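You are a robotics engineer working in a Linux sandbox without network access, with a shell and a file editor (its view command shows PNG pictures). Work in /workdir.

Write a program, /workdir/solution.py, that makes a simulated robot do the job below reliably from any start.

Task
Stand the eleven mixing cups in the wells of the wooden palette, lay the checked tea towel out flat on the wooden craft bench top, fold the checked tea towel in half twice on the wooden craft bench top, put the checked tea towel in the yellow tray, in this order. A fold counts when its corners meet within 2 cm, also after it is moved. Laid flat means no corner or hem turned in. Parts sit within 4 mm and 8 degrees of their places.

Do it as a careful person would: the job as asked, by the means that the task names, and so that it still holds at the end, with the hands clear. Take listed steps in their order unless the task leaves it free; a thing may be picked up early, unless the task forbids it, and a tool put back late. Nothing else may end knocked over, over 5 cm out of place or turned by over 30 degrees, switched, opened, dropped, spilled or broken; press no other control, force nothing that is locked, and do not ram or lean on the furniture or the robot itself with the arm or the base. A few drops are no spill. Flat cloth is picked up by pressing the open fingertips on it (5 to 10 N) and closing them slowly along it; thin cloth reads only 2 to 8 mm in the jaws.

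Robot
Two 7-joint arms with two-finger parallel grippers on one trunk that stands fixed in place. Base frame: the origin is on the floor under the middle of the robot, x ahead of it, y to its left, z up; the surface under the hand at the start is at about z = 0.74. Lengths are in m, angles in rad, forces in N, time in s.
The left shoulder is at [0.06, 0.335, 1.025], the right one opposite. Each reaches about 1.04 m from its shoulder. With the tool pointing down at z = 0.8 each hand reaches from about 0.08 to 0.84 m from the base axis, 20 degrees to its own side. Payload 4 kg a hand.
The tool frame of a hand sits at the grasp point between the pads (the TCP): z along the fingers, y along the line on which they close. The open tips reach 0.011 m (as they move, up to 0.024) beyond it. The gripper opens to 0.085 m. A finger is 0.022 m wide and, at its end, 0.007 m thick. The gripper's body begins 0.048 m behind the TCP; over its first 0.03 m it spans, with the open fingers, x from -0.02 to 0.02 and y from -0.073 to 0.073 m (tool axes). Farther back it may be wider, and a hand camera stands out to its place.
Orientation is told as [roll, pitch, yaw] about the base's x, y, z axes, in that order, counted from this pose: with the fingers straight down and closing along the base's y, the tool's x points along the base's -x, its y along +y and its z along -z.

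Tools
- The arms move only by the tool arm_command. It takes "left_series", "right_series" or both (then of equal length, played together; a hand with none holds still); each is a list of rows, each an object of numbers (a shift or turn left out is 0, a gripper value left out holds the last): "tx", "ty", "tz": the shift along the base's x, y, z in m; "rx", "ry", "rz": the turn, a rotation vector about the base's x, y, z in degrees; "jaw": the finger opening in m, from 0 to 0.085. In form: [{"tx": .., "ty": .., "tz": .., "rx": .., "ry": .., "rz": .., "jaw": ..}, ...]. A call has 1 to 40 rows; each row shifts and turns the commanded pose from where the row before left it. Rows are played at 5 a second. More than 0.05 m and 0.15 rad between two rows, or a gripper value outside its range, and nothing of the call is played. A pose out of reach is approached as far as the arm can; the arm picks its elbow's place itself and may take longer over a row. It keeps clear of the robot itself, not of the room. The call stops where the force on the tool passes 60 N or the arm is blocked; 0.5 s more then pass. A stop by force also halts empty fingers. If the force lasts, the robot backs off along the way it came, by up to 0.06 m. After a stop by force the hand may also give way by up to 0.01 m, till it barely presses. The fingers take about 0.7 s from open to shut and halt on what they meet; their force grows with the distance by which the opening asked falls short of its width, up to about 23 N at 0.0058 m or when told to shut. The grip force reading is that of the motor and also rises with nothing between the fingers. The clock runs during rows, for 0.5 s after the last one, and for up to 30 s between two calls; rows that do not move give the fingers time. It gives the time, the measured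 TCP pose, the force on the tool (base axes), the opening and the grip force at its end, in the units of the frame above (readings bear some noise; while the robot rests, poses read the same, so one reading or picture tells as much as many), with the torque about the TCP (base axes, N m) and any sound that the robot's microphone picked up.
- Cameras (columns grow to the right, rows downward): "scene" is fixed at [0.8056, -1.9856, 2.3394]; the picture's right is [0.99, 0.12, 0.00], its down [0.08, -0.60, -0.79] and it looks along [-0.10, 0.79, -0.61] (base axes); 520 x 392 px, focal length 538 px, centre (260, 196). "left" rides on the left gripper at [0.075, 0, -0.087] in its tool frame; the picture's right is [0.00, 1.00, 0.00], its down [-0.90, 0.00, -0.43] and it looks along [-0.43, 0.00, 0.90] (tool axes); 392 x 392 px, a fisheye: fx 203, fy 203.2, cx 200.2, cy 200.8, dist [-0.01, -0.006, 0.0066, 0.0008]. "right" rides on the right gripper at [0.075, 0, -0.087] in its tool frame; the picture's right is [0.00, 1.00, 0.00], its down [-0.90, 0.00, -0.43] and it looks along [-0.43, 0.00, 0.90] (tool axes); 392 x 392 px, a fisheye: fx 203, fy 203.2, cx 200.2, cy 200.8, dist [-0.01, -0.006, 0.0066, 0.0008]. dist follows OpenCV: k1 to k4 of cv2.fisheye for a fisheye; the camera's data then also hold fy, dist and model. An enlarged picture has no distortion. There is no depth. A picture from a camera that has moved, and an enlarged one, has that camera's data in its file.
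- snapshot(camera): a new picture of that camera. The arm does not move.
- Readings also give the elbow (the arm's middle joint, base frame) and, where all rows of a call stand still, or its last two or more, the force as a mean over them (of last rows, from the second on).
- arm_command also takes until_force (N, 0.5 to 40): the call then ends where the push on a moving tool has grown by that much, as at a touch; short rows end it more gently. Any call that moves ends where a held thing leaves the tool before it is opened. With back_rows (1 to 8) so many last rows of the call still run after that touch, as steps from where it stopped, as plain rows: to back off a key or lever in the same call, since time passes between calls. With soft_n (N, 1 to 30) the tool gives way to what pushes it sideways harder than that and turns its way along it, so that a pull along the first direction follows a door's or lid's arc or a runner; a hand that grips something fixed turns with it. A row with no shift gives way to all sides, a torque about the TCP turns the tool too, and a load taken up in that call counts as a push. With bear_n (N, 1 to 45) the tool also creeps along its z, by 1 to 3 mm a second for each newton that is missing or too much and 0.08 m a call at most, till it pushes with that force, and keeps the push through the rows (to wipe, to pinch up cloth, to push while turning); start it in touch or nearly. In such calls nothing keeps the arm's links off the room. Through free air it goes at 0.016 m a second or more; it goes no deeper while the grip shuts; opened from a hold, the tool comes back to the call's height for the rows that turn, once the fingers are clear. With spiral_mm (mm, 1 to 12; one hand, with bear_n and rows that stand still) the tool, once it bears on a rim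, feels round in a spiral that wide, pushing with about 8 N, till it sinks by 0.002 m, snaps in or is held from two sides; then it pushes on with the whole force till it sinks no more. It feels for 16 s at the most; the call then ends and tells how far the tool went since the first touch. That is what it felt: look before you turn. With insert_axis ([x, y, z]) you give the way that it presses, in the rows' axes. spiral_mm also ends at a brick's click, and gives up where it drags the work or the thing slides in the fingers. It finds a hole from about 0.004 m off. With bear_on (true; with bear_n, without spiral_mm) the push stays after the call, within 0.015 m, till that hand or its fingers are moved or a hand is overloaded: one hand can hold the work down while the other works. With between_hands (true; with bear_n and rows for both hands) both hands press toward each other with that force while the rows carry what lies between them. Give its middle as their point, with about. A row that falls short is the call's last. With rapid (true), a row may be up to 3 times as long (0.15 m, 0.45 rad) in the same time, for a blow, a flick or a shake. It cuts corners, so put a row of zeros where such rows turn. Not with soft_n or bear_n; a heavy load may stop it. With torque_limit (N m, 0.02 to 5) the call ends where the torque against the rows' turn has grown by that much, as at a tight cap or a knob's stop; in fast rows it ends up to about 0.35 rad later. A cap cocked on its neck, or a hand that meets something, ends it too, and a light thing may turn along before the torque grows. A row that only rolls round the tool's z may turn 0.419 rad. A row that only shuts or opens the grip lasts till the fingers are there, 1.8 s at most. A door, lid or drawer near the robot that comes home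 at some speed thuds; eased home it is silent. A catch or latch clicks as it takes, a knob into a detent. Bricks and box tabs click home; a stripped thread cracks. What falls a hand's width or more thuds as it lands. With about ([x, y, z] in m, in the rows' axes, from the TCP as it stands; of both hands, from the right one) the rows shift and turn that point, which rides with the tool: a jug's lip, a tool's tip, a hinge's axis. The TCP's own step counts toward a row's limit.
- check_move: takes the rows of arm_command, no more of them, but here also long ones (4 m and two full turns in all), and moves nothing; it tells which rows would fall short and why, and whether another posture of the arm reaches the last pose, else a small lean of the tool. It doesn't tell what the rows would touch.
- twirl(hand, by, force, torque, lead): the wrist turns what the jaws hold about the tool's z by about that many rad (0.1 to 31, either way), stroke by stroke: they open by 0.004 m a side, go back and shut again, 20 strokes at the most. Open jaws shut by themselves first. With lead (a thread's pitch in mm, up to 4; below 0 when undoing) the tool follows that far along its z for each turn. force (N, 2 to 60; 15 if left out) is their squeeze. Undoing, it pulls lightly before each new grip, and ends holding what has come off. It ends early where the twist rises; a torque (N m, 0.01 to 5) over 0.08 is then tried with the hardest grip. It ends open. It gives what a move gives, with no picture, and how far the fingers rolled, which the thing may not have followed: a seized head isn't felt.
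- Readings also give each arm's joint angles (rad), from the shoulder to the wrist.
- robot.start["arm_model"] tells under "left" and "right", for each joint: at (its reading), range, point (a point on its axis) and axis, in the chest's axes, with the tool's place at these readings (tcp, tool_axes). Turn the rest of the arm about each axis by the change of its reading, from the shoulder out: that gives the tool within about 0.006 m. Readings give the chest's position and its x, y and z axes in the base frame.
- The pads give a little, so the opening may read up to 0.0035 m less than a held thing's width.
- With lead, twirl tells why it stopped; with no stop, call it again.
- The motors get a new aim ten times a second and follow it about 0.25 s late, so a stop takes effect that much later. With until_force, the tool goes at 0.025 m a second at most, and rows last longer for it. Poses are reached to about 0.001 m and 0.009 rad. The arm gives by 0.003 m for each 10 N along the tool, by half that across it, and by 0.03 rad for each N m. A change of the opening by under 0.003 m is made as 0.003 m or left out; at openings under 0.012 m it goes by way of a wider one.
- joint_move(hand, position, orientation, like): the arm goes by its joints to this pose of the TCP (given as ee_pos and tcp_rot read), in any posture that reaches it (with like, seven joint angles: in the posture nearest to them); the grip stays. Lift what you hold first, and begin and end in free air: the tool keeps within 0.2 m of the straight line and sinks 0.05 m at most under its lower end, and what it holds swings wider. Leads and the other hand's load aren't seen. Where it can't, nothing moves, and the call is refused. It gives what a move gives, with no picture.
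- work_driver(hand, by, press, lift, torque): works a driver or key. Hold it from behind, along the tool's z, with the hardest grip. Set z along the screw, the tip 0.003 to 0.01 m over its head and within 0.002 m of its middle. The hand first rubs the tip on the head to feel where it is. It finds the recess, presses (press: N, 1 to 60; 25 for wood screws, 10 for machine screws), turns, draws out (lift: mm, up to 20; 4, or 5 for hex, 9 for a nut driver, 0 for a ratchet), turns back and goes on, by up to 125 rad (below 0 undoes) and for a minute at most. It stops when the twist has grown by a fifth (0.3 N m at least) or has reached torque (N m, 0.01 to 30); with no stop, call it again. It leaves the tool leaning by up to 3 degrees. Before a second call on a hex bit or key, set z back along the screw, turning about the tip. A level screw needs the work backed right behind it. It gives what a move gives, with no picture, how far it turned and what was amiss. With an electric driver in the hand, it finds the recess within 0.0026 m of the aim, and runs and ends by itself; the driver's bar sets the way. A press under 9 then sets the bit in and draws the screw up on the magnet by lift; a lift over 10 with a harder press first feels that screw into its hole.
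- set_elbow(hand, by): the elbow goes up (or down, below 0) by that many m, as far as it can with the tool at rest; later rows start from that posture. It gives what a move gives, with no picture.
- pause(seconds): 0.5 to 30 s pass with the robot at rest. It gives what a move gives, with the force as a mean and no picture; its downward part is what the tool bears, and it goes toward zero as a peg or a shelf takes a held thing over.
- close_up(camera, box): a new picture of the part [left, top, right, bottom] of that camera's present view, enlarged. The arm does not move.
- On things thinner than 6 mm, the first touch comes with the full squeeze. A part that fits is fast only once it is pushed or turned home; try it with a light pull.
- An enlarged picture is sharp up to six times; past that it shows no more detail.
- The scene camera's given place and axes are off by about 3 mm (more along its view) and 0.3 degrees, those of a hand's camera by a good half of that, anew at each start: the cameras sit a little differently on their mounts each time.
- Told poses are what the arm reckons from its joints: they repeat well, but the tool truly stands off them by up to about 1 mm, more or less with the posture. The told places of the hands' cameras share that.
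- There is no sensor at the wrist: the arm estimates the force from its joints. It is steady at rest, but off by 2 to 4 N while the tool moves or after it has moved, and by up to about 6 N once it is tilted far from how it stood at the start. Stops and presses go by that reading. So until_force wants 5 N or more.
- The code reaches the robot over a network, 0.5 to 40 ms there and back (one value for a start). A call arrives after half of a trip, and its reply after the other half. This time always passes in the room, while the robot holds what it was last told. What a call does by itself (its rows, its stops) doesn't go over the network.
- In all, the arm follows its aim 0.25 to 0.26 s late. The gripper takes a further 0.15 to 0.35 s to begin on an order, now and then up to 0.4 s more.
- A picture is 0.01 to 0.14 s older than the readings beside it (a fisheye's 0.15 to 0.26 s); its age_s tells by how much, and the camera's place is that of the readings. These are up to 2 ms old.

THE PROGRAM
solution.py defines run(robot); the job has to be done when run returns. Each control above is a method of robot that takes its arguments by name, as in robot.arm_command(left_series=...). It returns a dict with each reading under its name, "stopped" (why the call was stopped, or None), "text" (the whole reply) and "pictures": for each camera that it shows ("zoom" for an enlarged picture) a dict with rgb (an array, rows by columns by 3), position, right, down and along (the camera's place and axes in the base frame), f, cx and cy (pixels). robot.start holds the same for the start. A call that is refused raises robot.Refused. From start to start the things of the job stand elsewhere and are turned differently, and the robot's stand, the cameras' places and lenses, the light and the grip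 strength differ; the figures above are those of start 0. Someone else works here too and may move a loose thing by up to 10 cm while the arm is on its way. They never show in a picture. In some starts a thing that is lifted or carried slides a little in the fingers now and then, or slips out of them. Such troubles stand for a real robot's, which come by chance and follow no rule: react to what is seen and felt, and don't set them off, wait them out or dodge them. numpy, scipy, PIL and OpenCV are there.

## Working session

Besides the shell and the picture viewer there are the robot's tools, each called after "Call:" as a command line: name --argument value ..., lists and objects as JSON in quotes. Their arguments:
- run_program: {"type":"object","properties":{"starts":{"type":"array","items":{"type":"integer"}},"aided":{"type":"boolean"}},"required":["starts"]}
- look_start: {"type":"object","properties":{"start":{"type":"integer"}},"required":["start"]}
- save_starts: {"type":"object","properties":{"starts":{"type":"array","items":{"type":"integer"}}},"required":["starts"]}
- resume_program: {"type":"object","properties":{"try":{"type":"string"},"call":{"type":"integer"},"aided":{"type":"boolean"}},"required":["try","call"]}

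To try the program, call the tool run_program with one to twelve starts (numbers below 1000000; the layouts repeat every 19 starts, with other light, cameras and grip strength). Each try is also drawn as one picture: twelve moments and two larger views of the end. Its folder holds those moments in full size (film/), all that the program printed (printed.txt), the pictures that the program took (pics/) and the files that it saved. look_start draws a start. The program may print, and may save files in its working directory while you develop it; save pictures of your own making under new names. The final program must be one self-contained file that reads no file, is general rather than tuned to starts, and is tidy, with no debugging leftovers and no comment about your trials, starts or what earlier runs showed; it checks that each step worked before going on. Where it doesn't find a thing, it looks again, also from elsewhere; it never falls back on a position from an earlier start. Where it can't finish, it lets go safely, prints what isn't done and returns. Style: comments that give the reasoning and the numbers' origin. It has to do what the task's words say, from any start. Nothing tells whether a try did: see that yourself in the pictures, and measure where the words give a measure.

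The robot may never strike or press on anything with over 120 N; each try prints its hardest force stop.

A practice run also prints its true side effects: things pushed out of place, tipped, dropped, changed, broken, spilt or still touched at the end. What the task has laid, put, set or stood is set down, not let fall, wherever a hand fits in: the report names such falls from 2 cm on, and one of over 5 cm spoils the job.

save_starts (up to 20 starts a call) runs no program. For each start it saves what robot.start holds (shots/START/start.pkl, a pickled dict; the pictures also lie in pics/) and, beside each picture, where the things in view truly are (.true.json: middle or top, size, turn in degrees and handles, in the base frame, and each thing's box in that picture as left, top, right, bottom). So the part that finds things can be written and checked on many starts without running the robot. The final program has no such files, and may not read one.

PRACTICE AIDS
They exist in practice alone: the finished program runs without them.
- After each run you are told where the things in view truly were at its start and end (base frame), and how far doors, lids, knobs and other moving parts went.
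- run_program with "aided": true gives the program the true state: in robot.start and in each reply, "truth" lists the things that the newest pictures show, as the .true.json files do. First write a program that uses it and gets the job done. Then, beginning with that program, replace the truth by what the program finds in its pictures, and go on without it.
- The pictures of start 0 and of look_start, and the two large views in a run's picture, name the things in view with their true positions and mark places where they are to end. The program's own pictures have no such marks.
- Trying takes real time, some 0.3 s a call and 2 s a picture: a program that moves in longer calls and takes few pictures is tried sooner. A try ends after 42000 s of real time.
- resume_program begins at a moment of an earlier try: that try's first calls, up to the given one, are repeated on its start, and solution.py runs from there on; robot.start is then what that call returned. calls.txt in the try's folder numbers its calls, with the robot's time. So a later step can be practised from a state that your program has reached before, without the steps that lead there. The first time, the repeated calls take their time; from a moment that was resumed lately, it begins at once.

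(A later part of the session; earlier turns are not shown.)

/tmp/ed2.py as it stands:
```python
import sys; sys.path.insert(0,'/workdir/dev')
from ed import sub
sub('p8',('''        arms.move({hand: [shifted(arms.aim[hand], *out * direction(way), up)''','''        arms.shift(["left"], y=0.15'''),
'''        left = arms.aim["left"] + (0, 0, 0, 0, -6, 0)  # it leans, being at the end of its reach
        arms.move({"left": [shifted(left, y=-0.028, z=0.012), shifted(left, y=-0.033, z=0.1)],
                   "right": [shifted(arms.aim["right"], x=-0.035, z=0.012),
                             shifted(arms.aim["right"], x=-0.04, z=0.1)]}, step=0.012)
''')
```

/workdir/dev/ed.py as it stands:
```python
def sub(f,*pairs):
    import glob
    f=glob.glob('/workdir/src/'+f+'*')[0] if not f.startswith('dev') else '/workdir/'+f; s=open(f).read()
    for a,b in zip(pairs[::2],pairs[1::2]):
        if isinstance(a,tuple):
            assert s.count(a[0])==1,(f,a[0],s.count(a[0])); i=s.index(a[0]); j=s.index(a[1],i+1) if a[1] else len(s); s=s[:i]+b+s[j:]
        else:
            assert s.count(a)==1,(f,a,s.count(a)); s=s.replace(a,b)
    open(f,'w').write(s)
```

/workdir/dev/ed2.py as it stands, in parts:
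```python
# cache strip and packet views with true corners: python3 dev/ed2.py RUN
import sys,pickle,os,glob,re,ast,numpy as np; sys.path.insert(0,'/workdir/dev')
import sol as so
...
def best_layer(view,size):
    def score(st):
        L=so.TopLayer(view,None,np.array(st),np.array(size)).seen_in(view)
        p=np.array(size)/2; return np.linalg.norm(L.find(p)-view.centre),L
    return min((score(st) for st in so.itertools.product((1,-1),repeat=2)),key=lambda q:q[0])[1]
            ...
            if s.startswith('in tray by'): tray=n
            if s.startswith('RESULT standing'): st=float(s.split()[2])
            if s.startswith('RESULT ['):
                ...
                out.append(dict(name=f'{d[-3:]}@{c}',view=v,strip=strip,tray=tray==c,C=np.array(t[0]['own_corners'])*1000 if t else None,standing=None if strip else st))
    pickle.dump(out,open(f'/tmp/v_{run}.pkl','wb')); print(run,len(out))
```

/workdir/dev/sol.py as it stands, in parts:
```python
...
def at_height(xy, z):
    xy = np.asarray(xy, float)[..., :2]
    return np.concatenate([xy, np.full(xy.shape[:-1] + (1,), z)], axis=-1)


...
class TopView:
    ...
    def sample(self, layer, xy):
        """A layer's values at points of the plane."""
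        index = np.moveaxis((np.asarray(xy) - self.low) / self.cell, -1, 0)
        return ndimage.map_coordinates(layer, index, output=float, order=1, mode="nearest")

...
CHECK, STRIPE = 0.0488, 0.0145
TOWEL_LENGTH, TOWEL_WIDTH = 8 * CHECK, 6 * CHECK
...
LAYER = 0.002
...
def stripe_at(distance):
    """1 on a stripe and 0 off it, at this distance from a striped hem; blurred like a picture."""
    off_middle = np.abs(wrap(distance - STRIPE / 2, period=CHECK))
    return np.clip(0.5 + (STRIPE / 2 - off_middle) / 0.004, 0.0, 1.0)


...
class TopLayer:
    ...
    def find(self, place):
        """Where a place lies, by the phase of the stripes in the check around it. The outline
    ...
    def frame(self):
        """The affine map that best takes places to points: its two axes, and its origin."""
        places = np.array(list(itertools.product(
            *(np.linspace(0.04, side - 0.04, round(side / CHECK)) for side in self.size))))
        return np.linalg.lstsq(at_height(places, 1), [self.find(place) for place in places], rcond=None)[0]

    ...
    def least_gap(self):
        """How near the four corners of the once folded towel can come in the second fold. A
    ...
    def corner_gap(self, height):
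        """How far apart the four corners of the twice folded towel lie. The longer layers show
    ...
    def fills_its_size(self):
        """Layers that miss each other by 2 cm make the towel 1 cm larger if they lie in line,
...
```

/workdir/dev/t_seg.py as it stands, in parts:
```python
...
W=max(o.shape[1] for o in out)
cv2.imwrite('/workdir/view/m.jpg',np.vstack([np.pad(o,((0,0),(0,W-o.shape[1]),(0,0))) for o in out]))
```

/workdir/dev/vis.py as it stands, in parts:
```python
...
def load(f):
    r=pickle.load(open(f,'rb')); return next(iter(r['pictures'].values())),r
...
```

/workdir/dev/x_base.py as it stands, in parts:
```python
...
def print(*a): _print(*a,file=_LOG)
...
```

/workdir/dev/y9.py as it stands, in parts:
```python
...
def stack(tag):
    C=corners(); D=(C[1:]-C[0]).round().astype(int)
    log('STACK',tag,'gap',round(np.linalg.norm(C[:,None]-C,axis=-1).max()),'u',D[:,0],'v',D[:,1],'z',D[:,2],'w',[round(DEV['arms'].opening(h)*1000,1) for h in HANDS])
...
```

```bash
cd /workdir; cat > dev/t_whole.py <<'EOF'
import sys,pickle; sys.path.insert(0,'/workdir/dev')
from ed2 import *
from sol import *
R=[r for run in ('081','083','084') for r in pickle.load(open(f'/tmp/v_{run}.pkl','rb'))]
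def stats(L):
    v=L.view
    places=np.array(list(itertools.product(*(np.linspace(0.04,s-0.04,round(s/CHECK)) for s in L.size))))
    P=np.array([L.find(p) for p in places]); res=np.linalg.norm(P-at_height(places,1)@L.frame,axis=1)
    # pattern misfit, per check
    u,w=np.mgrid[0.004:L.size[0]-0.012:0.002,0.004:L.size[1]-0.012:0.002]
    xy=at_height(np.stack([u,w],-1),1)@L.frame
    d=v.sample(v.stripes,xy.reshape(-1,2)).reshape(u.shape)-stripe_at(L.stripes[0]*u)-stripe_at(L.stripes[1]*w)
    m=np.sqrt(ndimage.uniform_filter(d*d,24))
    return res.max()*1000,np.sqrt((d*d).mean()),m.max(),m[:25,:25].mean(),np.linalg.norm(L.frame[:2],axis=1)
for strip in (True,False):
    rows=[]
    for r in R:
        if r['strip']!=strip or r['C'] is None: continue
        size=(TOWEL_LENGTH/2,TOWEL_WIDTH/(1 if strip else 2)); L=best_layer(r['view'],size); C=r['C']
        D=np.sort(np.linalg.norm(C[:,None]-C,axis=-1)[np.triu_indices(4,1)]); g=D[1] if strip else D[-1]
        try: e=1000*(L.least_gap() if strip else L.corner_gap(3*LAYER+max(r['standing'] or 0,0)/1000))
        except Exception: e=-1
        rows.append((g,r['name'],r['tray'],e,L.fills_its_size(),stats(L)))
    for g,n,t,e,f,s in sorted(rows,key=lambda q:q[0]):
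        print(f"{n:9s} {'T' if t else ' '} true {g:4.0f} est {e:4.0f} {'ok ' if f and e<19 else 'REJ'} res {s[0]:4.1f} rms {s[1]:.2f} max {s[2]:.2f} cor {s[3]:.2f} {s[4][0]:.3f} {s[4][1]:.3f}")
    print()
EOF
python3 dev/t_whole.py
```

```text
751@508     true    9 est    9 ok  res  0.7 rms 0.09 max 0.19 cor 0.11 1.015 1.007
728@162     true    9 est    5 ok  res  1.3 rms 0.11 max 0.20 cor 0.12 1.013 1.002
719@1228    true    9 est   12 ok  res  1.0 rms 0.08 max 0.18 cor 0.07 1.013 1.008
723@957     true   10 est    6 ok  res  0.9 rms 0.10 max 0.23 cor 0.14 1.009 0.996
723@641     true   10 est    6 ok  res  1.1 rms 0.09 max 0.22 cor 0.10 1.008 1.000
738@174     true   11 est    9 ok  res  1.0 rms 0.10 max 0.20 cor 0.08 1.012 1.008
721@682     true   11 est    7 ok  res  1.0 rms 0.10 max 0.21 cor 0.09 1.010 1.001
723@394     true   11 est   15 ok  res  1.7 rms 0.12 max 0.28 cor 0.19 1.011 0.998
718@1041    true   12 est   12 ok  res  1.1 rms 0.10 max 0.20 cor 0.08 1.010 1.007
746@134     true   12 est    8 ok  res  1.1 rms 0.11 max 0.22 cor 0.11 1.002 0.996
717@438     true   12 est    5 ok  res  1.5 rms 0.10 max 0.24 cor 0.13 1.010 0.999
719@942     true   12 est    9 ok  res  1.1 rms 0.11 max 0.26 cor 0.12 1.012 1.007
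750@406     true   13 est    7 ok  res  0.9 rms 0.09 max 0.19 cor 0.13 1.014 1.007
754@644     true   13 est    6 ok  res  1.2 rms 0.09 max 0.24 cor 0.07 1.010 1.010
755@554     true   13 est    7 ok  res  1.2 rms 0.11 max 0.24 cor 0.17 1.012 1.006
753@377     true   13 est    8 ok  res  0.8 rms 0.09 max 0.23 cor 0.14 1.011 1.000
725@757     true   14 est   10 ok  res  1.0 rms 0.10 max 0.20 cor 0.12 1.009 1.003
718@402     true   14 est    9 ok  res  1.1 rms 0.11 max 0.22 cor 0.13 1.007 1.008
726@393     true   14 est    9 ok  res  1.3 rms 0.09 max 0.16 cor 0.09 1.011 1.005
723@1250    true   15 est    9 ok  res  1.9 rms 0.13 max 0.28 cor 0.16 1.003 0.987
752@840     true   16 est    9 ok  res  2.3 rms 0.10 max 0.32 cor 0.11 1.014 1.006
725@964     true   16 est   14 ok  res  1.6 rms 0.10 max 0.20 cor 0.09 1.011 1.010
755@777     true   16 est   11 ok  res  1.5 rms 0.12 max 0.30 cor 0.16 1.014 0.997
716@544     true   16 est    9 ok  res  0.8 rms 0.10 max 0.25 cor 0.11 1.014 1.005
720@657     true   16 est    6 ok  res  0.7 rms 0.07 max 0.12 cor 0.09 1.013 1.007
716@1169    true   16 est   12 ok  res  1.8 rms 0.12 max 0.29 cor 0.23 1.007 1.001
754@395     true   17 est    7 ok  res  1.1 rms 0.11 max 0.41 cor 0.07 1.009 1.004
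719@402     true   18 est   13 ok  res  1.2 rms 0.10 max 0.29 cor 0.10 1.008 1.004
720@369     true   18 est    9 ok  res  0.7 rms 0.08 max 0.17 cor 0.05 1.009 1.010
757@453     true   19 est   11 ok  res  1.7 rms 0.11 max 0.25 cor 0.15 1.010 1.002
752@445     true   19 est    7 ok  res  0.7 rms 0.08 max 0.16 cor 0.07 1.015 1.008
745@163     true   19 est    7 ok  res  0.6 rms 0.08 max 0.16 cor 0.09 1.011 1.003
718@769     true   19 est    7 ok  res  1.6 rms 0.12 max 0.33 cor 0.14 1.015 1.000
715@426     true   19 est    8 ok  res  1.3 rms 0.09 max 0.24 cor 0.09 1.014 1.010
757@719     true   19 est   10 ok  res  2.7 rms 0.16 max 0.46 cor 0.13 1.014 0.995
758@664     true   20 est   11 ok  res  1.0 rms 0.10 max 0.26 cor 0.19 1.004 1.000
725@394     true   20 est    7 ok  res  1.0 rms 0.09 max 0.16 cor 0.09 1.014 1.005
725@1198    true   20 est    6 ok  res  2.2 rms 0.14 max 0.34 cor 0.23 1.006 1.000
759@408     true   20 est    7 ok  res  1.5 rms 0.09 max 0.16 cor 0.11 1.014 1.005
753@704     true   20 est    6 ok  res  1.0 rms 0.09 max 0.22 cor 0.16 1.016 1.007
740@160     true   22 est    9 ok  res  1.6 rms 0.11 max 0.31 cor 0.10 1.010 1.002
756@451     true   23 est   10 ok  res  0.8 rms 0.08 max 0.23 cor 0.08 1.012 1.008
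720@1090    true   23 est    6 ok  res  1.2 rms 0.10 max 0.25 cor 0.16 1.014 1.003
758@958     true   24 est    8 ok  res  1.3 rms 0.11 max 0.26 cor 0.17 1.012 1.000
751@882     true   25 est   10 ok  res  0.6 rms 0.09 max 0.18 cor 0.11 1.013 1.008
724@683     true   25 est   10 ok  res  0.8 rms 0.10 max 0.43 cor 0.07 1.016 1.002
726@677     true   25 est   12 ok  res  1.3 rms 0.11 max 0.24 cor 0.17 1.015 0.998
756@903     true   25 est   11 ok  res  1.1 rms 0.09 max 0.20 cor 0.11 1.013 1.008
721@395     true   25 est   10 ok  res  4.4 rms 0.22 max 0.63 cor 0.12 1.013 0.986
731@174     true   26 est    8 ok  res  1.3 rms 0.11 max 0.24 cor 0.12 1.014 1.011
716@857     true   28 est   13 ok  res  1.6 rms 0.12 max 0.31 cor 0.13 1.008 0.996
715@904     true   28 est   14 ok  res  1.5 rms 0.12 max 0.26 cor 0.18 1.012 1.006
754@1014    true   31 est    8 ok  res  2.0 rms 0.11 max 0.20 cor 0.12 1.005 0.999
742@163     true   35 est   19 REJ res  3.0 rms 0.21 max 0.46 cor 0.20 0.984 0.996
748@746     true   37 est    8 ok  res  2.9 rms 0.14 max 0.37 cor 0.11 1.010 1.000
726@1190    true   72 est    8 ok  res  2.7 rms 0.18 max 0.54 cor 0.34 1.020 1.021
758@351     true   90 est   15 ok  res 21.5 rms 0.39 max 0.88 cor 0.50 0.971 1.050

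754@733   T true    7 est   11 ok  res  1.1 rms 0.12 max 0.31 cor 0.22 1.003 1.019
728@193     true    8 est    9 ok  res  0.9 rms 0.10 max 0.26 cor 0.09 0.994 1.004
723@672     true    8 est   11 ok  res  2.1 rms 0.18 max 0.30 cor 0.20 0.999 0.987
723@695     true    8 est   11 ok  res  2.0 rms 0.19 max 0.32 cor 0.21 0.998 0.988
757@750     true    9 est   15 ok  res  2.5 rms 0.30 max 0.76 cor 0.21 0.990 0.963
753@792   T true    9 est   15 ok  res  0.7 rms 0.10 max 0.19 cor 0.10 1.004 1.018
745@194     true    9 est    7 ok  res  0.7 rms 0.10 max 0.25 cor 0.07 0.984 1.001
758@1048  T true   10 est   12 ok  res  1.1 rms 0.12 max 0.23 cor 0.14 0.997 1.005
720@444   T true   10 est    8 ok  res  0.6 rms 0.08 max 0.16 cor 0.07 0.994 1.005
754@676     true   10 est    9 ok  res  0.9 rms 0.09 max 0.19 cor 0.09 0.994 0.998
757@808   T true   11 est   12 ok  res  1.5 rms 0.22 max 0.53 cor 0.37 0.994 1.000
758@990     true   11 est   11 ok  res  1.2 rms 0.12 max 0.27 cor 0.09 0.984 0.987
726@424     true   11 est    9 ok  res  0.8 rms 0.10 max 0.24 cor 0.08 0.991 1.003
726@447     true   11 est    9 ok  res  0.9 rms 0.10 max 0.23 cor 0.09 0.991 1.004
753@409     true   11 est    9 ok  res  1.0 rms 0.14 max 0.28 cor 0.15 0.991 0.998
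750@496   T true   11 est    9 ok  res  0.9 rms 0.11 max 0.24 cor 0.12 0.988 1.001
752@534   T true   11 est    8 ok  res  0.9 rms 0.10 max 0.20 cor 0.15 0.984 1.003
751@540     true   11 est   41 REJ res  5.1 rms 0.32 max 0.61 cor 0.28 0.977 0.862
720@467   T true   11 est    8 ok  res  0.6 rms 0.08 max 0.17 cor 0.07 0.994 1.005
759@498   T true   12 est   10 ok  res  1.0 rms 0.11 max 0.27 cor 0.09 0.990 0.994
752@477     true   12 est   13 ok  res  2.1 rms 0.22 max 0.46 cor 0.17 0.967 0.977
738@206     true   12 est   12 ok  res  2.6 rms 0.21 max 0.38 cor 0.20 0.964 0.976
759@440     true   12 est   15 ok  res  1.2 rms 0.15 max 0.30 cor 0.19 0.996 0.989
738@265   T true   13 est   12 ok  res  1.0 rms 0.13 max 0.27 cor 0.13 0.978 0.998
718@800     true   13 est   12 ok  res  0.9 rms 0.10 max 0.21 cor 0.09 0.996 0.997
718@823     true   13 est   10 ok  res  1.1 rms 0.11 max 0.22 cor 0.10 0.996 0.999
720@687     true   13 est   12 ok  res  2.8 rms 0.23 max 0.47 cor 0.24 0.964 0.983
720@710     true   13 est   12 ok  res  2.8 rms 0.23 max 0.48 cor 0.24 0.964 0.981
753@735     true   13 est   10 ok  res  2.0 rms 0.20 max 0.41 cor 0.16 0.977 0.992
754@484   T true   13 est    7 ok  res  0.8 rms 0.10 max 0.23 cor 0.16 1.009 1.024
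745@253   T true   13 est   11 ok  res  1.3 rms 0.12 max 0.21 cor 0.15 0.978 1.000
731@263   T true   14 est   16 ok  res  0.7 rms 0.12 max 0.21 cor 0.11 0.996 1.008
755@865   T true   14 est   12 ok  res  1.2 rms 0.14 max 0.38 cor 0.14 0.998 1.006
719@972     true   14 est   16 ok  res  1.2 rms 0.15 max 0.37 cor 0.20 1.001 1.008
719@995     true   14 est   15 ok  res  1.2 rms 0.14 max 0.35 cor 0.19 1.000 1.007
719@476   T true   15 est   13 ok  res  0.6 rms 0.08 max 0.18 cor 0.06 0.996 0.995
755@807     true   15 est   16 ok  res  1.5 rms 0.17 max 0.61 cor 0.17 1.001 0.991
718@1072    true   15 est   40 REJ res  5.0 rms 0.34 max 0.55 cor 0.36 0.993 0.883
719@432     true   15 est   17 ok  res  0.9 rms 0.12 max 0.28 cor 0.10 0.987 1.006
719@455     true   15 est   18 ok  res  1.0 rms 0.12 max 0.25 cor 0.11 0.985 1.005
719@1258    true   15 est    9 ok  res  1.3 rms 0.13 max 0.28 cor 0.08 0.986 0.996
719@1281    true   15 est    9 ok  res  1.4 rms 0.13 max 0.28 cor 0.09 0.987 0.996
746@166     true   15 est   17 ok  res  1.0 rms 0.14 max 0.29 cor 0.14 0.985 0.994
746@225   T true   16 est   13 ok  res  1.1 rms 0.10 max 0.25 cor 0.11 0.990 0.985
723@987     true   16 est   13 ok  res  1.4 rms 0.15 max 0.39 cor 0.14 1.001 0.987
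723@1010    true   16 est   12 ok  res  1.4 rms 0.15 max 0.40 cor 0.15 0.999 0.987
719@499   T true   16 est   16 ok  res  0.6 rms 0.08 max 0.17 cor 0.05 0.998 0.996
723@740   T true   16 est   16 ok  res  0.8 rms 0.12 max 0.31 cor 0.10 1.001 0.998
723@717   T true   16 est   17 ok  res  0.8 rms 0.13 max 0.35 cor 0.10 1.003 0.995
720@399     true   17 est   13 ok  res  2.2 rms 0.21 max 0.42 cor 0.21 0.970 1.003
720@422     true   17 est   13 ok  res  2.2 rms 0.21 max 0.43 cor 0.21 0.970 1.003
725@425     true   17 est   16 ok  res  2.4 rms 0.20 max 0.54 cor 0.16 1.001 0.983
725@448     true   17 est   15 ok  res  2.4 rms 0.20 max 0.53 cor 0.16 0.999 0.982
753@466   T true   17 est   20 REJ res  1.0 rms 0.14 max 0.30 cor 0.09 1.006 1.013
723@493   T true   17 est   14 ok  res  0.9 rms 0.35 max 1.04 cor 0.52 0.999 0.994
723@1280    true   18 est   13 ok  res  0.9 rms 0.11 max 0.22 cor 0.13 1.000 0.996
723@1303    true   18 est   13 ok  res  0.9 rms 0.11 max 0.20 cor 0.13 1.000 0.995
754@426     true   18 est    9 ok  res  1.7 rms 0.15 max 0.49 cor 0.08 0.987 0.987
723@425     true   18 est   16 ok  res  0.7 rms 0.11 max 0.28 cor 0.09 1.015 1.011
723@448     true   18 est   16 ok  res  0.8 rms 0.11 max 0.29 cor 0.09 1.016 1.010
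756@992   T true   18 est    9 ok  res  1.2 rms 0.12 max 0.33 cor 0.22 0.975 0.992
716@574     true   18 est   14 ok  res  1.6 rms 0.14 max 0.25 cor 0.16 0.994 0.981
716@597     true   18 est   13 ok  res  1.6 rms 0.14 max 0.26 cor 0.17 0.993 0.980
740@250   T true   18 est   14 ok  res  1.3 rms 0.25 max 0.56 cor 0.40 0.994 0.992
723@470   T true   18 est   13 ok  res  0.8 rms 0.35 max 1.05 cor 0.53 0.999 0.994
721@712     true   18 est   14 ok  res  1.5 rms 0.13 max 0.31 cor 0.11 0.999 0.988
721@735     true   18 est   14 ok  res  1.5 rms 0.13 max 0.31 cor 0.11 1.000 0.988
750@438     true   19 est   16 ok  res  0.9 rms 0.13 max 0.27 cor 0.08 0.987 1.001
719@1303  T true   19 est   18 ok  res  0.7 rms 0.13 max 0.42 cor 0.07 0.985 1.000
719@1040  T true   19 est   16 ok  res  0.6 rms 0.08 max 0.18 cor 0.06 0.997 0.994
756@539   T true   19 est    8 ok  res  1.1 rms 0.10 max 0.21 cor 0.15 0.994 1.002
756@934     true   19 est    8 ok  res  1.0 rms 0.13 max 0.27 cor 0.08 0.994 1.006
719@1017  T true   19 est   15 ok  res  0.7 rms 0.09 max 0.18 cor 0.06 0.993 0.995
740@192     true   20 est   12 ok  res  1.5 rms 0.27 max 0.66 cor 0.41 0.993 0.985
719@1326  T true   20 est   19 ok  res  0.7 rms 0.13 max 0.40 cor 0.07 0.989 1.000
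756@482     true   21 est   16 ok  res  0.8 rms 0.12 max 0.27 cor 0.08 1.003 0.996
725@1228    true   21 est   15 ok  res  2.8 rms 0.32 max 0.83 cor 0.31 0.968 0.932
725@1251    true   21 est   15 ok  res  2.8 rms 0.32 max 0.84 cor 0.30 0.964 0.932
758@695     true   21 est   24 REJ res  1.1 rms 0.12 max 0.24 cor 0.14 0.987 0.997
717@468     true   23 est   24 REJ res  0.9 rms 0.26 max 0.62 cor 0.36 0.995 1.007
723@1032  T true   24 est   21 REJ res  0.6 rms 0.11 max 0.26 cor 0.10 1.005 1.006
731@205     true   25 est   10 ok  res  1.4 rms 0.14 max 0.27 cor 0.17 0.983 0.995
721@757   T true   25 est   22 REJ res  0.8 rms 0.11 max 0.20 cor 0.06 1.010 1.009
724@759   T true   26 est   22 REJ res  0.9 rms 0.30 max 0.84 cor 0.41 1.016 1.007
716@619   T true   26 est   25 REJ res  1.1 rms 0.14 max 0.29 cor 0.12 1.008 0.973
748@778     true   26 est   20 REJ res  1.6 rms 0.15 max 0.29 cor 0.20 0.991 0.973
725@994     true   26 est   16 ok  res  0.7 rms 0.10 max 0.26 cor 0.08 1.001 1.000
725@1017    true   26 est   17 ok  res  0.6 rms 0.10 max 0.26 cor 0.08 1.000 1.002
725@470   T true   27 est   23 REJ res  2.4 rms 0.16 max 0.36 cor 0.10 1.012 0.966
715@979   T true   27 est   13 ok  res  1.2 rms 0.12 max 0.30 cor 0.12 1.006 0.982
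720@1121    true   27 est   11 ok  res  1.8 rms 0.17 max 0.32 cor 0.19 0.984 0.999
720@1144    true   27 est   11 ok  res  1.6 rms 0.17 max 0.32 cor 0.19 0.984 0.998
757@485     true   27 est   29 REJ res  3.7 rms 0.35 max 0.89 cor 0.34 0.973 0.950
715@1002  T true   27 est   13 ok  res  1.1 rms 0.12 max 0.29 cor 0.12 1.004 0.986
724@714     true   28 est   18 ok  res  0.9 rms 0.12 max 0.28 cor 0.08 0.995 0.999
724@737     true   28 est   18 ok  res  0.9 rms 0.12 max 0.27 cor 0.08 0.995 0.999
726@706     true   29 est   24 REJ res  2.3 rms 0.28 max 0.61 cor 0.37 0.955 0.986
725@1273  T true   29 est   33 REJ res  3.3 rms 0.38 max 0.87 cor 0.46 0.974 0.898
715@934     true   30 est   13 ok  res  2.3 rms 0.20 max 0.37 cor 0.18 0.977 0.984
715@957     true   30 est   13 ok  res  2.4 rms 0.20 max 0.37 cor 0.18 0.979 0.986
721@426     true   32 est   25 REJ res  1.1 rms 0.14 max 0.30 cor 0.12 1.006 1.004
723@1324  T true   32 est   41 REJ res  1.7 rms 0.40 max 0.82 cor 0.55 0.993 0.986
725@1038  T true   32 est   11 ok  res  0.8 rms 0.30 max 0.94 cor 0.49 1.009 0.998
720@732   T true   33 est   19 ok  res  2.3 rms 0.36 max 0.90 cor 0.46 1.004 1.020
755@585     true   33 est   23 REJ res  1.7 rms 0.25 max 0.55 cor 0.34 0.986 0.994
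720@1166  T true   34 est   35 REJ res  1.5 rms 0.27 max 0.64 cor 0.37 1.011 1.015
726@469   T true   35 est   34 REJ res  1.2 rms 0.31 max 0.85 cor 0.41 1.013 1.007
718@845   T true   36 est   29 REJ res  0.8 rms 0.19 max 0.36 cor 0.12 1.002 0.994
716@887     true   41 est    9 ok  res  1.0 rms 0.31 max 1.05 cor 0.54 0.985 1.011
751@914     true   44 est   52 REJ res  2.5 rms 0.25 max 0.62 cor 0.12 0.991 0.891
716@1200    true   45 est   75 REJ res  4.1 rms 0.42 max 0.77 cor 0.47 0.990 0.910
754@1046    true   48 est   20 REJ res  5.9 rms 0.39 max 0.85 cor 0.52 0.984 0.965
718@431     true   55 est   51 REJ res  1.1 rms 0.21 max 0.63 cor 0.34 1.023 1.000
726@1221    true   78 est   74 REJ res 19.5 rms 0.66 max 0.96 cor 0.66 1.016 1.036
758@383     true   86 est   24 REJ res  2.0 rms 0.23 max 0.66 cor 0.19 1.012 0.971
752@871     true  102 est   13 ok  res 12.7 rms 0.65 max 0.90 cor 0.77 0.952 1.230
725@787     true  102 est  105 REJ res  4.2 rms 0.43 max 0.71 cor 0.58 1.040 0.930
752@930   T true  103 est   18 ok  res 13.5 rms 0.62 max 0.89 cor 0.69 0.950 1.205
```

```bash
cd /workdir; cat > dev/show_v.py <<'EOF'
import sys,pickle; sys.path.insert(0,'/workdir/dev')
from ed2 import *
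from sol import *
R={r['name']:r for f in glob.glob('/tmp/v_*.pkl') for r in pickle.load(open(f,'rb'))}
T=[]
for n in sys.argv[1:]:
    r=R[n]; v=r['view']; size=(TOWEL_LENGTH/2,TOWEL_WIDTH/(1 if r['strip'] else 2)); L=best_layer(v,size)
    K=2 if not r['strip'] else 1.3
    im=cv2.resize(v.rgb[...,::-1].copy(),None,fx=K,fy=K,interpolation=cv2.INTER_CUBIC)
    px=lambda p: np.round((np.asarray(p)[...,:2]-v.low)[...,::-1]/v.cell*K).astype(np.int32)
    box=at_height(np.array([[0,0],[size[0],0],size,[0,size[1]]]),1)@L.frame
    cv2.polylines(im,[px(box)],True,(0,160,0),1,cv2.LINE_AA)
    if r['C'] is not None:
        for c in r['C']: cv2.circle(im,tuple(int(x) for x in px(c/1000)),3,(255,0,0),-1)
        P=(r['C'][:,:2]/1000-L.frame[2])@np.linalg.inv(L.frame[:2])*1000
        print(n,'standing',r['standing'],[(int(a),int(b),int(z-r['C'][:,2].min())) for (a,b),z in sorted(zip(P,r['C'][:,2]),key=lambda q:q[1])])
    t=np.zeros((500,410,3),np.uint8); im=im[::-1,::-1][:500,:410]; t[:im.shape[0],:im.shape[1]]=im
    cv2.putText(t,n,(4,490),0,0.6,(0,0,0),3); cv2.putText(t,n,(4,490),0,0.6,(255,255,255),1); T.append(t)
while len(T)%4: T.append(T[0]*0)
cv2.imwrite('view/m.jpg',np.vstack([np.hstack(T[i:i+4]) for i in range(0,len(T),4)]))
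EOF
python3 dev/show_v.py 715@934 715@979 720@1121 724@714 725@994 725@1038 720@732 716@887 731@205 740@192 757@808 723@493
```

```text
715@934 standing None [(1, 0, 0), (-4, -3, 1), (12, -2, 3), (6, 1, 28)]
715@979 standing None [(-5, -5, 0), (-9, -10, 2), (6, -8, 3), (2, 2, 22)]
720@1121 standing None [(6, -7, 0), (22, 10, 0), (1, -5, 0), (1, 1, 10)]
724@714 standing None [(27, 10, 0), (9, -3, 0), (12, -8, 1), (0, 0, 3)]
725@994 standing None [(20, -6, 0), (14, -6, 0), (7, -8, 5), (4, 5, 17)]
725@1038 standing None [(15, -2, 0), (12, -2, 0), (6, -4, 7), (0, 21, 17)]
720@732 standing None [(17, -9, 0), (9, -14, 2), (7, -14, 3), (-1, 16, 4)]
716@887 standing None [(23, -8, 0), (1, 1, 5), (2, -3, 11), (-1, 21, 13)]
731@205 standing 2.7 [(-1, -4, 0), (13, 14, 0), (0, -5, 1), (1, -2, 12)]
740@192 standing -9.5 [(4, 12, 0), (-1, 4, 1), (13, 9, 6), (14, 7, 12)]
757@808 standing 2.0 [(2, 14, 0), (-5, 10, 1), (-2, 11, 4), (-6, 10, 5)]
723@493 standing None [(9, 1, 0), (2, 4, 1), (2, -1, 4), (3, 15, 9)]
```

View /workdir/view/m.jpg

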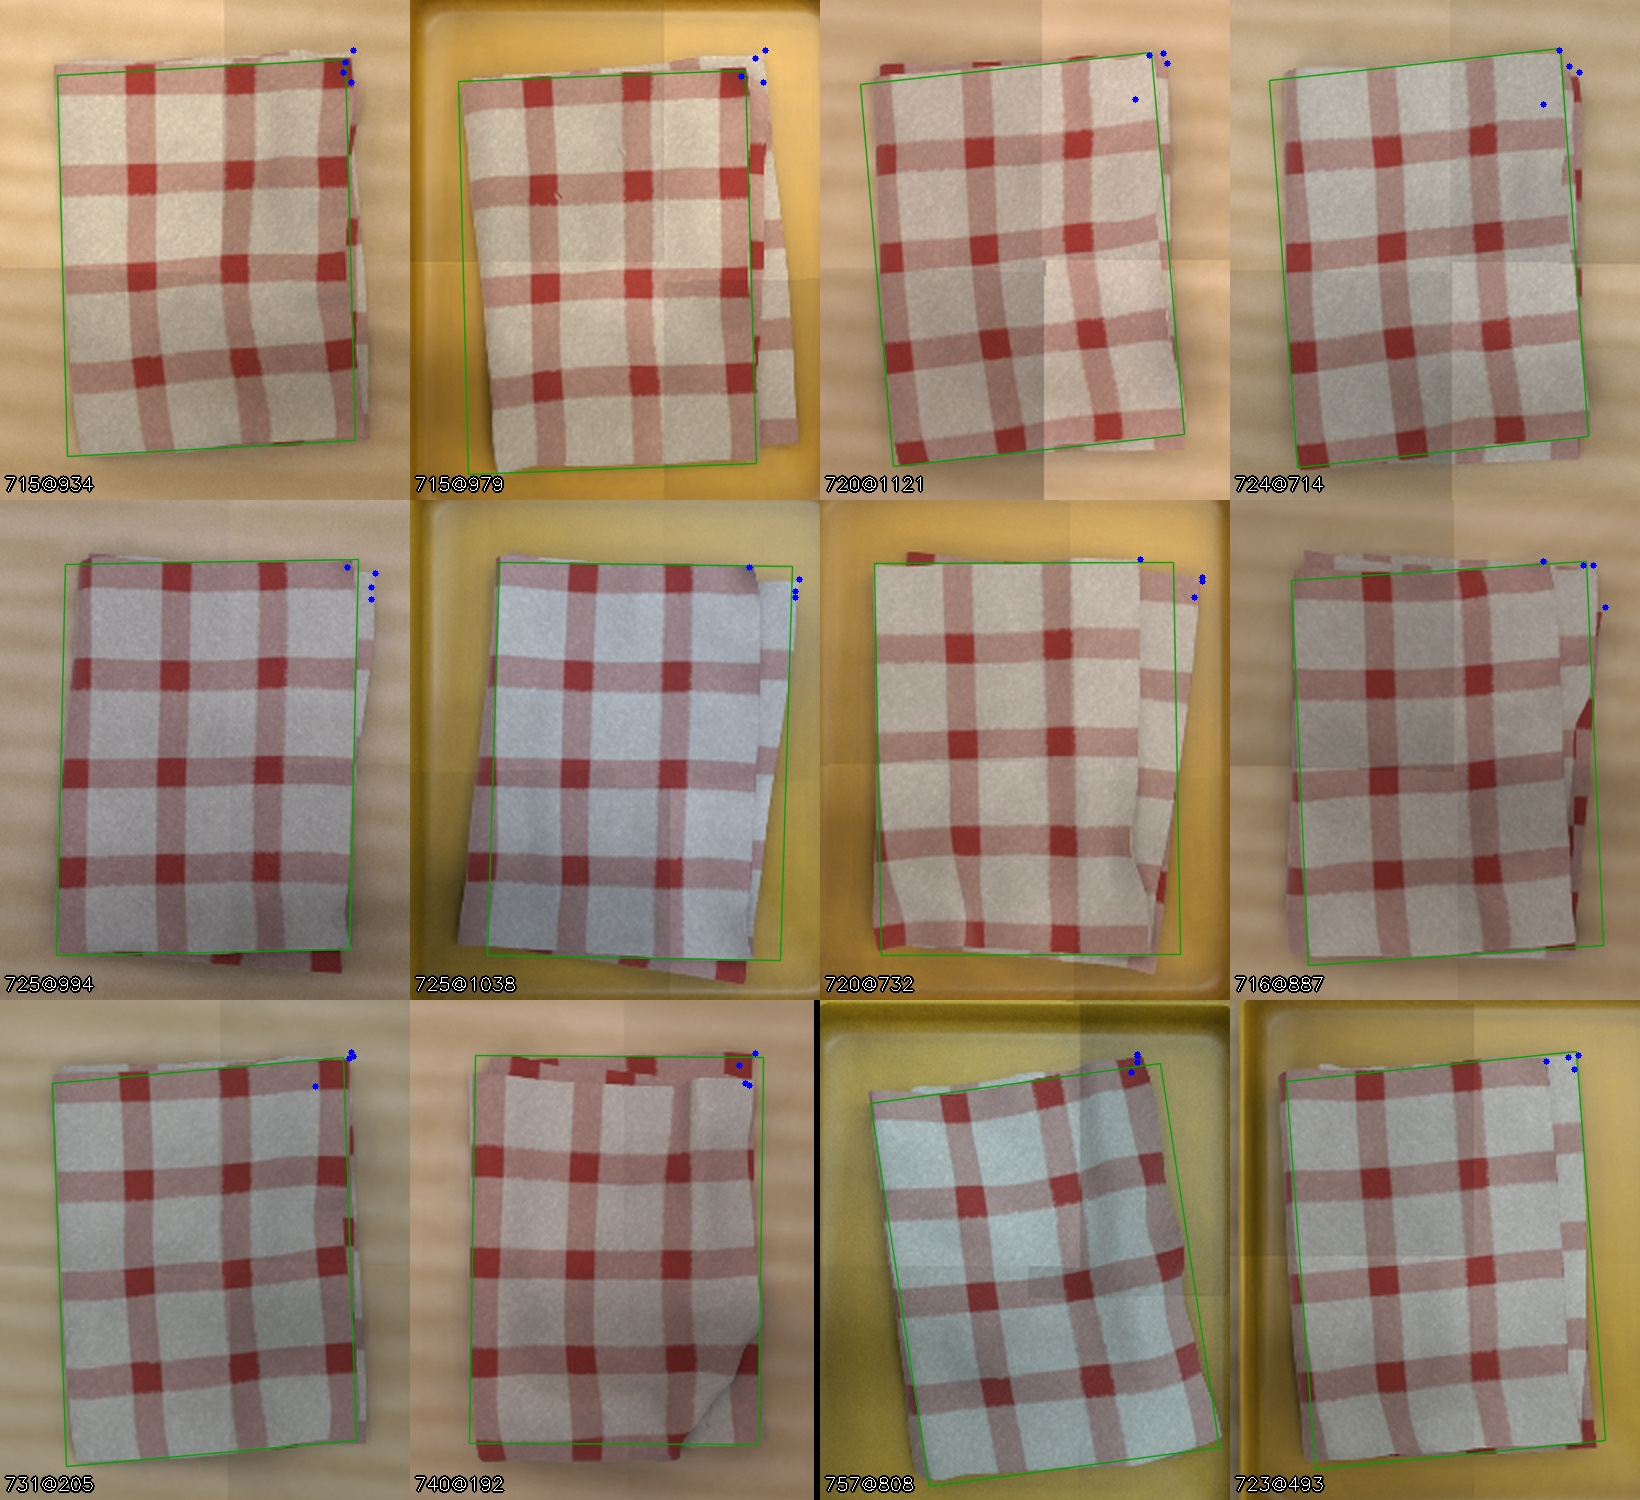

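```bash
cd /workdir; cat > /tmp/e2.py <<'EOF'
import sys; sys.path.insert(0,'/workdir/dev')
from ed import sub
sub('dev/ed2.py','''        p=np.array(size)/2; return np.linalg.norm(L.find(p)-view.centre),L''',
'''        u,w=np.mgrid[0.004:size[0]-0.012:0.002,0.004:size[1]-0.012:0.002]
        xy=so.at_height(np.stack([u,w],-1),1)@L.frame
        d=view.sample(view.stripes,xy.reshape(-1,2)).reshape(u.shape)-so.stripe_at(st[0]*u)-so.stripe_at(st[1]*w)
        return (d*d).mean(),L''')
EOF
python3 /tmp/e2.py; python3 dev/t_whole.py | tail -108 | awk '{f=($2=="T")?1:0; t=$(3+f); ok=$(6+f); if ((t>19 && ok=="ok") || (t<=20 && ok=="REJ")) print}'; python3 dev/show_v.py 751@540 718@1072 757@750 725@1228 757@485 751@914 753@466 758@695
```

```text
751@540     true   11 est   41 REJ res  5.1 rms 0.32 max 0.61 cor 0.28 0.977 0.862
718@1072    true   15 est   40 REJ res  5.0 rms 0.34 max 0.55 cor 0.36 0.993 0.883
753@466   T true   17 est   20 REJ res  1.0 rms 0.14 max 0.30 cor 0.09 1.006 1.013
740@250   T true   18 est   25 REJ res  1.3 rms 0.21 max 0.55 cor 0.29 0.994 0.992
740@192     true   20 est   19 ok  res  1.5 rms 0.24 max 0.66 cor 0.28 0.993 0.985
719@1326  T true   20 est   19 ok  res  0.7 rms 0.13 max 0.40 cor 0.07 0.989 1.000
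756@482     true   21 est   16 ok  res  0.8 rms 0.12 max 0.27 cor 0.08 1.003 0.996
725@1228    true   21 est   15 ok  res  2.8 rms 0.32 max 0.83 cor 0.31 0.968 0.932
725@1251    true   21 est   15 ok  res  2.8 rms 0.32 max 0.84 cor 0.30 0.964 0.932
731@205     true   25 est   10 ok  res  1.4 rms 0.14 max 0.27 cor 0.17 0.983 0.995
725@994     true   26 est   16 ok  res  0.7 rms 0.10 max 0.26 cor 0.08 1.001 1.000
725@1017    true   26 est   17 ok  res  0.6 rms 0.10 max 0.26 cor 0.08 1.000 1.002
715@979   T true   27 est   13 ok  res  1.2 rms 0.12 max 0.30 cor 0.12 1.006 0.982
720@1121    true   27 est   11 ok  res  1.8 rms 0.17 max 0.32 cor 0.19 0.984 0.999
720@1144    true   27 est   11 ok  res  1.6 rms 0.17 max 0.32 cor 0.19 0.984 0.998
715@1002  T true   27 est   13 ok  res  1.1 rms 0.12 max 0.29 cor 0.12 1.004 0.986
724@714     true   28 est   18 ok  res  0.9 rms 0.12 max 0.28 cor 0.08 0.995 0.999
724@737     true   28 est   18 ok  res  0.9 rms 0.12 max 0.27 cor 0.08 0.995 0.999
715@934     true   30 est   13 ok  res  2.3 rms 0.20 max 0.37 cor 0.18 0.977 0.984
715@957     true   30 est   13 ok  res  2.4 rms 0.20 max 0.37 cor 0.18 0.979 0.986
752@871     true  102 est   13 ok  res 12.7 rms 0.65 max 0.90 cor 0.77 0.952 1.230
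751@540 standing 0.8 [(11, 2, 0), (4, -6, 1), (3, 1, 2), (3, -1, 5)]
718@1072 standing None [(9, -6, 0), (2, -7, 3), (7, -18, 6), (8, -8, 15)]
757@750 standing -5.7 [(1, -8, 0), (-5, -14, 1), (0, -13, 3), (2, -15, 4)]
725@1228 standing None [(-5, -10, 0), (12, -12, 1), (6, -5, 3), (4, -1, 16)]
757@485 standing -3.3 [(12, -23, 0), (12, -8, 0), (1, 0, 11), (5, -1, 16)]
751@914 standing -6.1 [(0, 8, 0), (6, -21, 0), (0, 2, 7), (4, 25, 12)]
753@466 standing -4.0 [(-14, 11, 0), (0, 2, 1), (-13, 7, 2), (0, 5, 6)]
758@695 standing 0.7 [(18, -7, 0), (0, 2, 5), (12, 1, 6), (2, 1, 9)]
```

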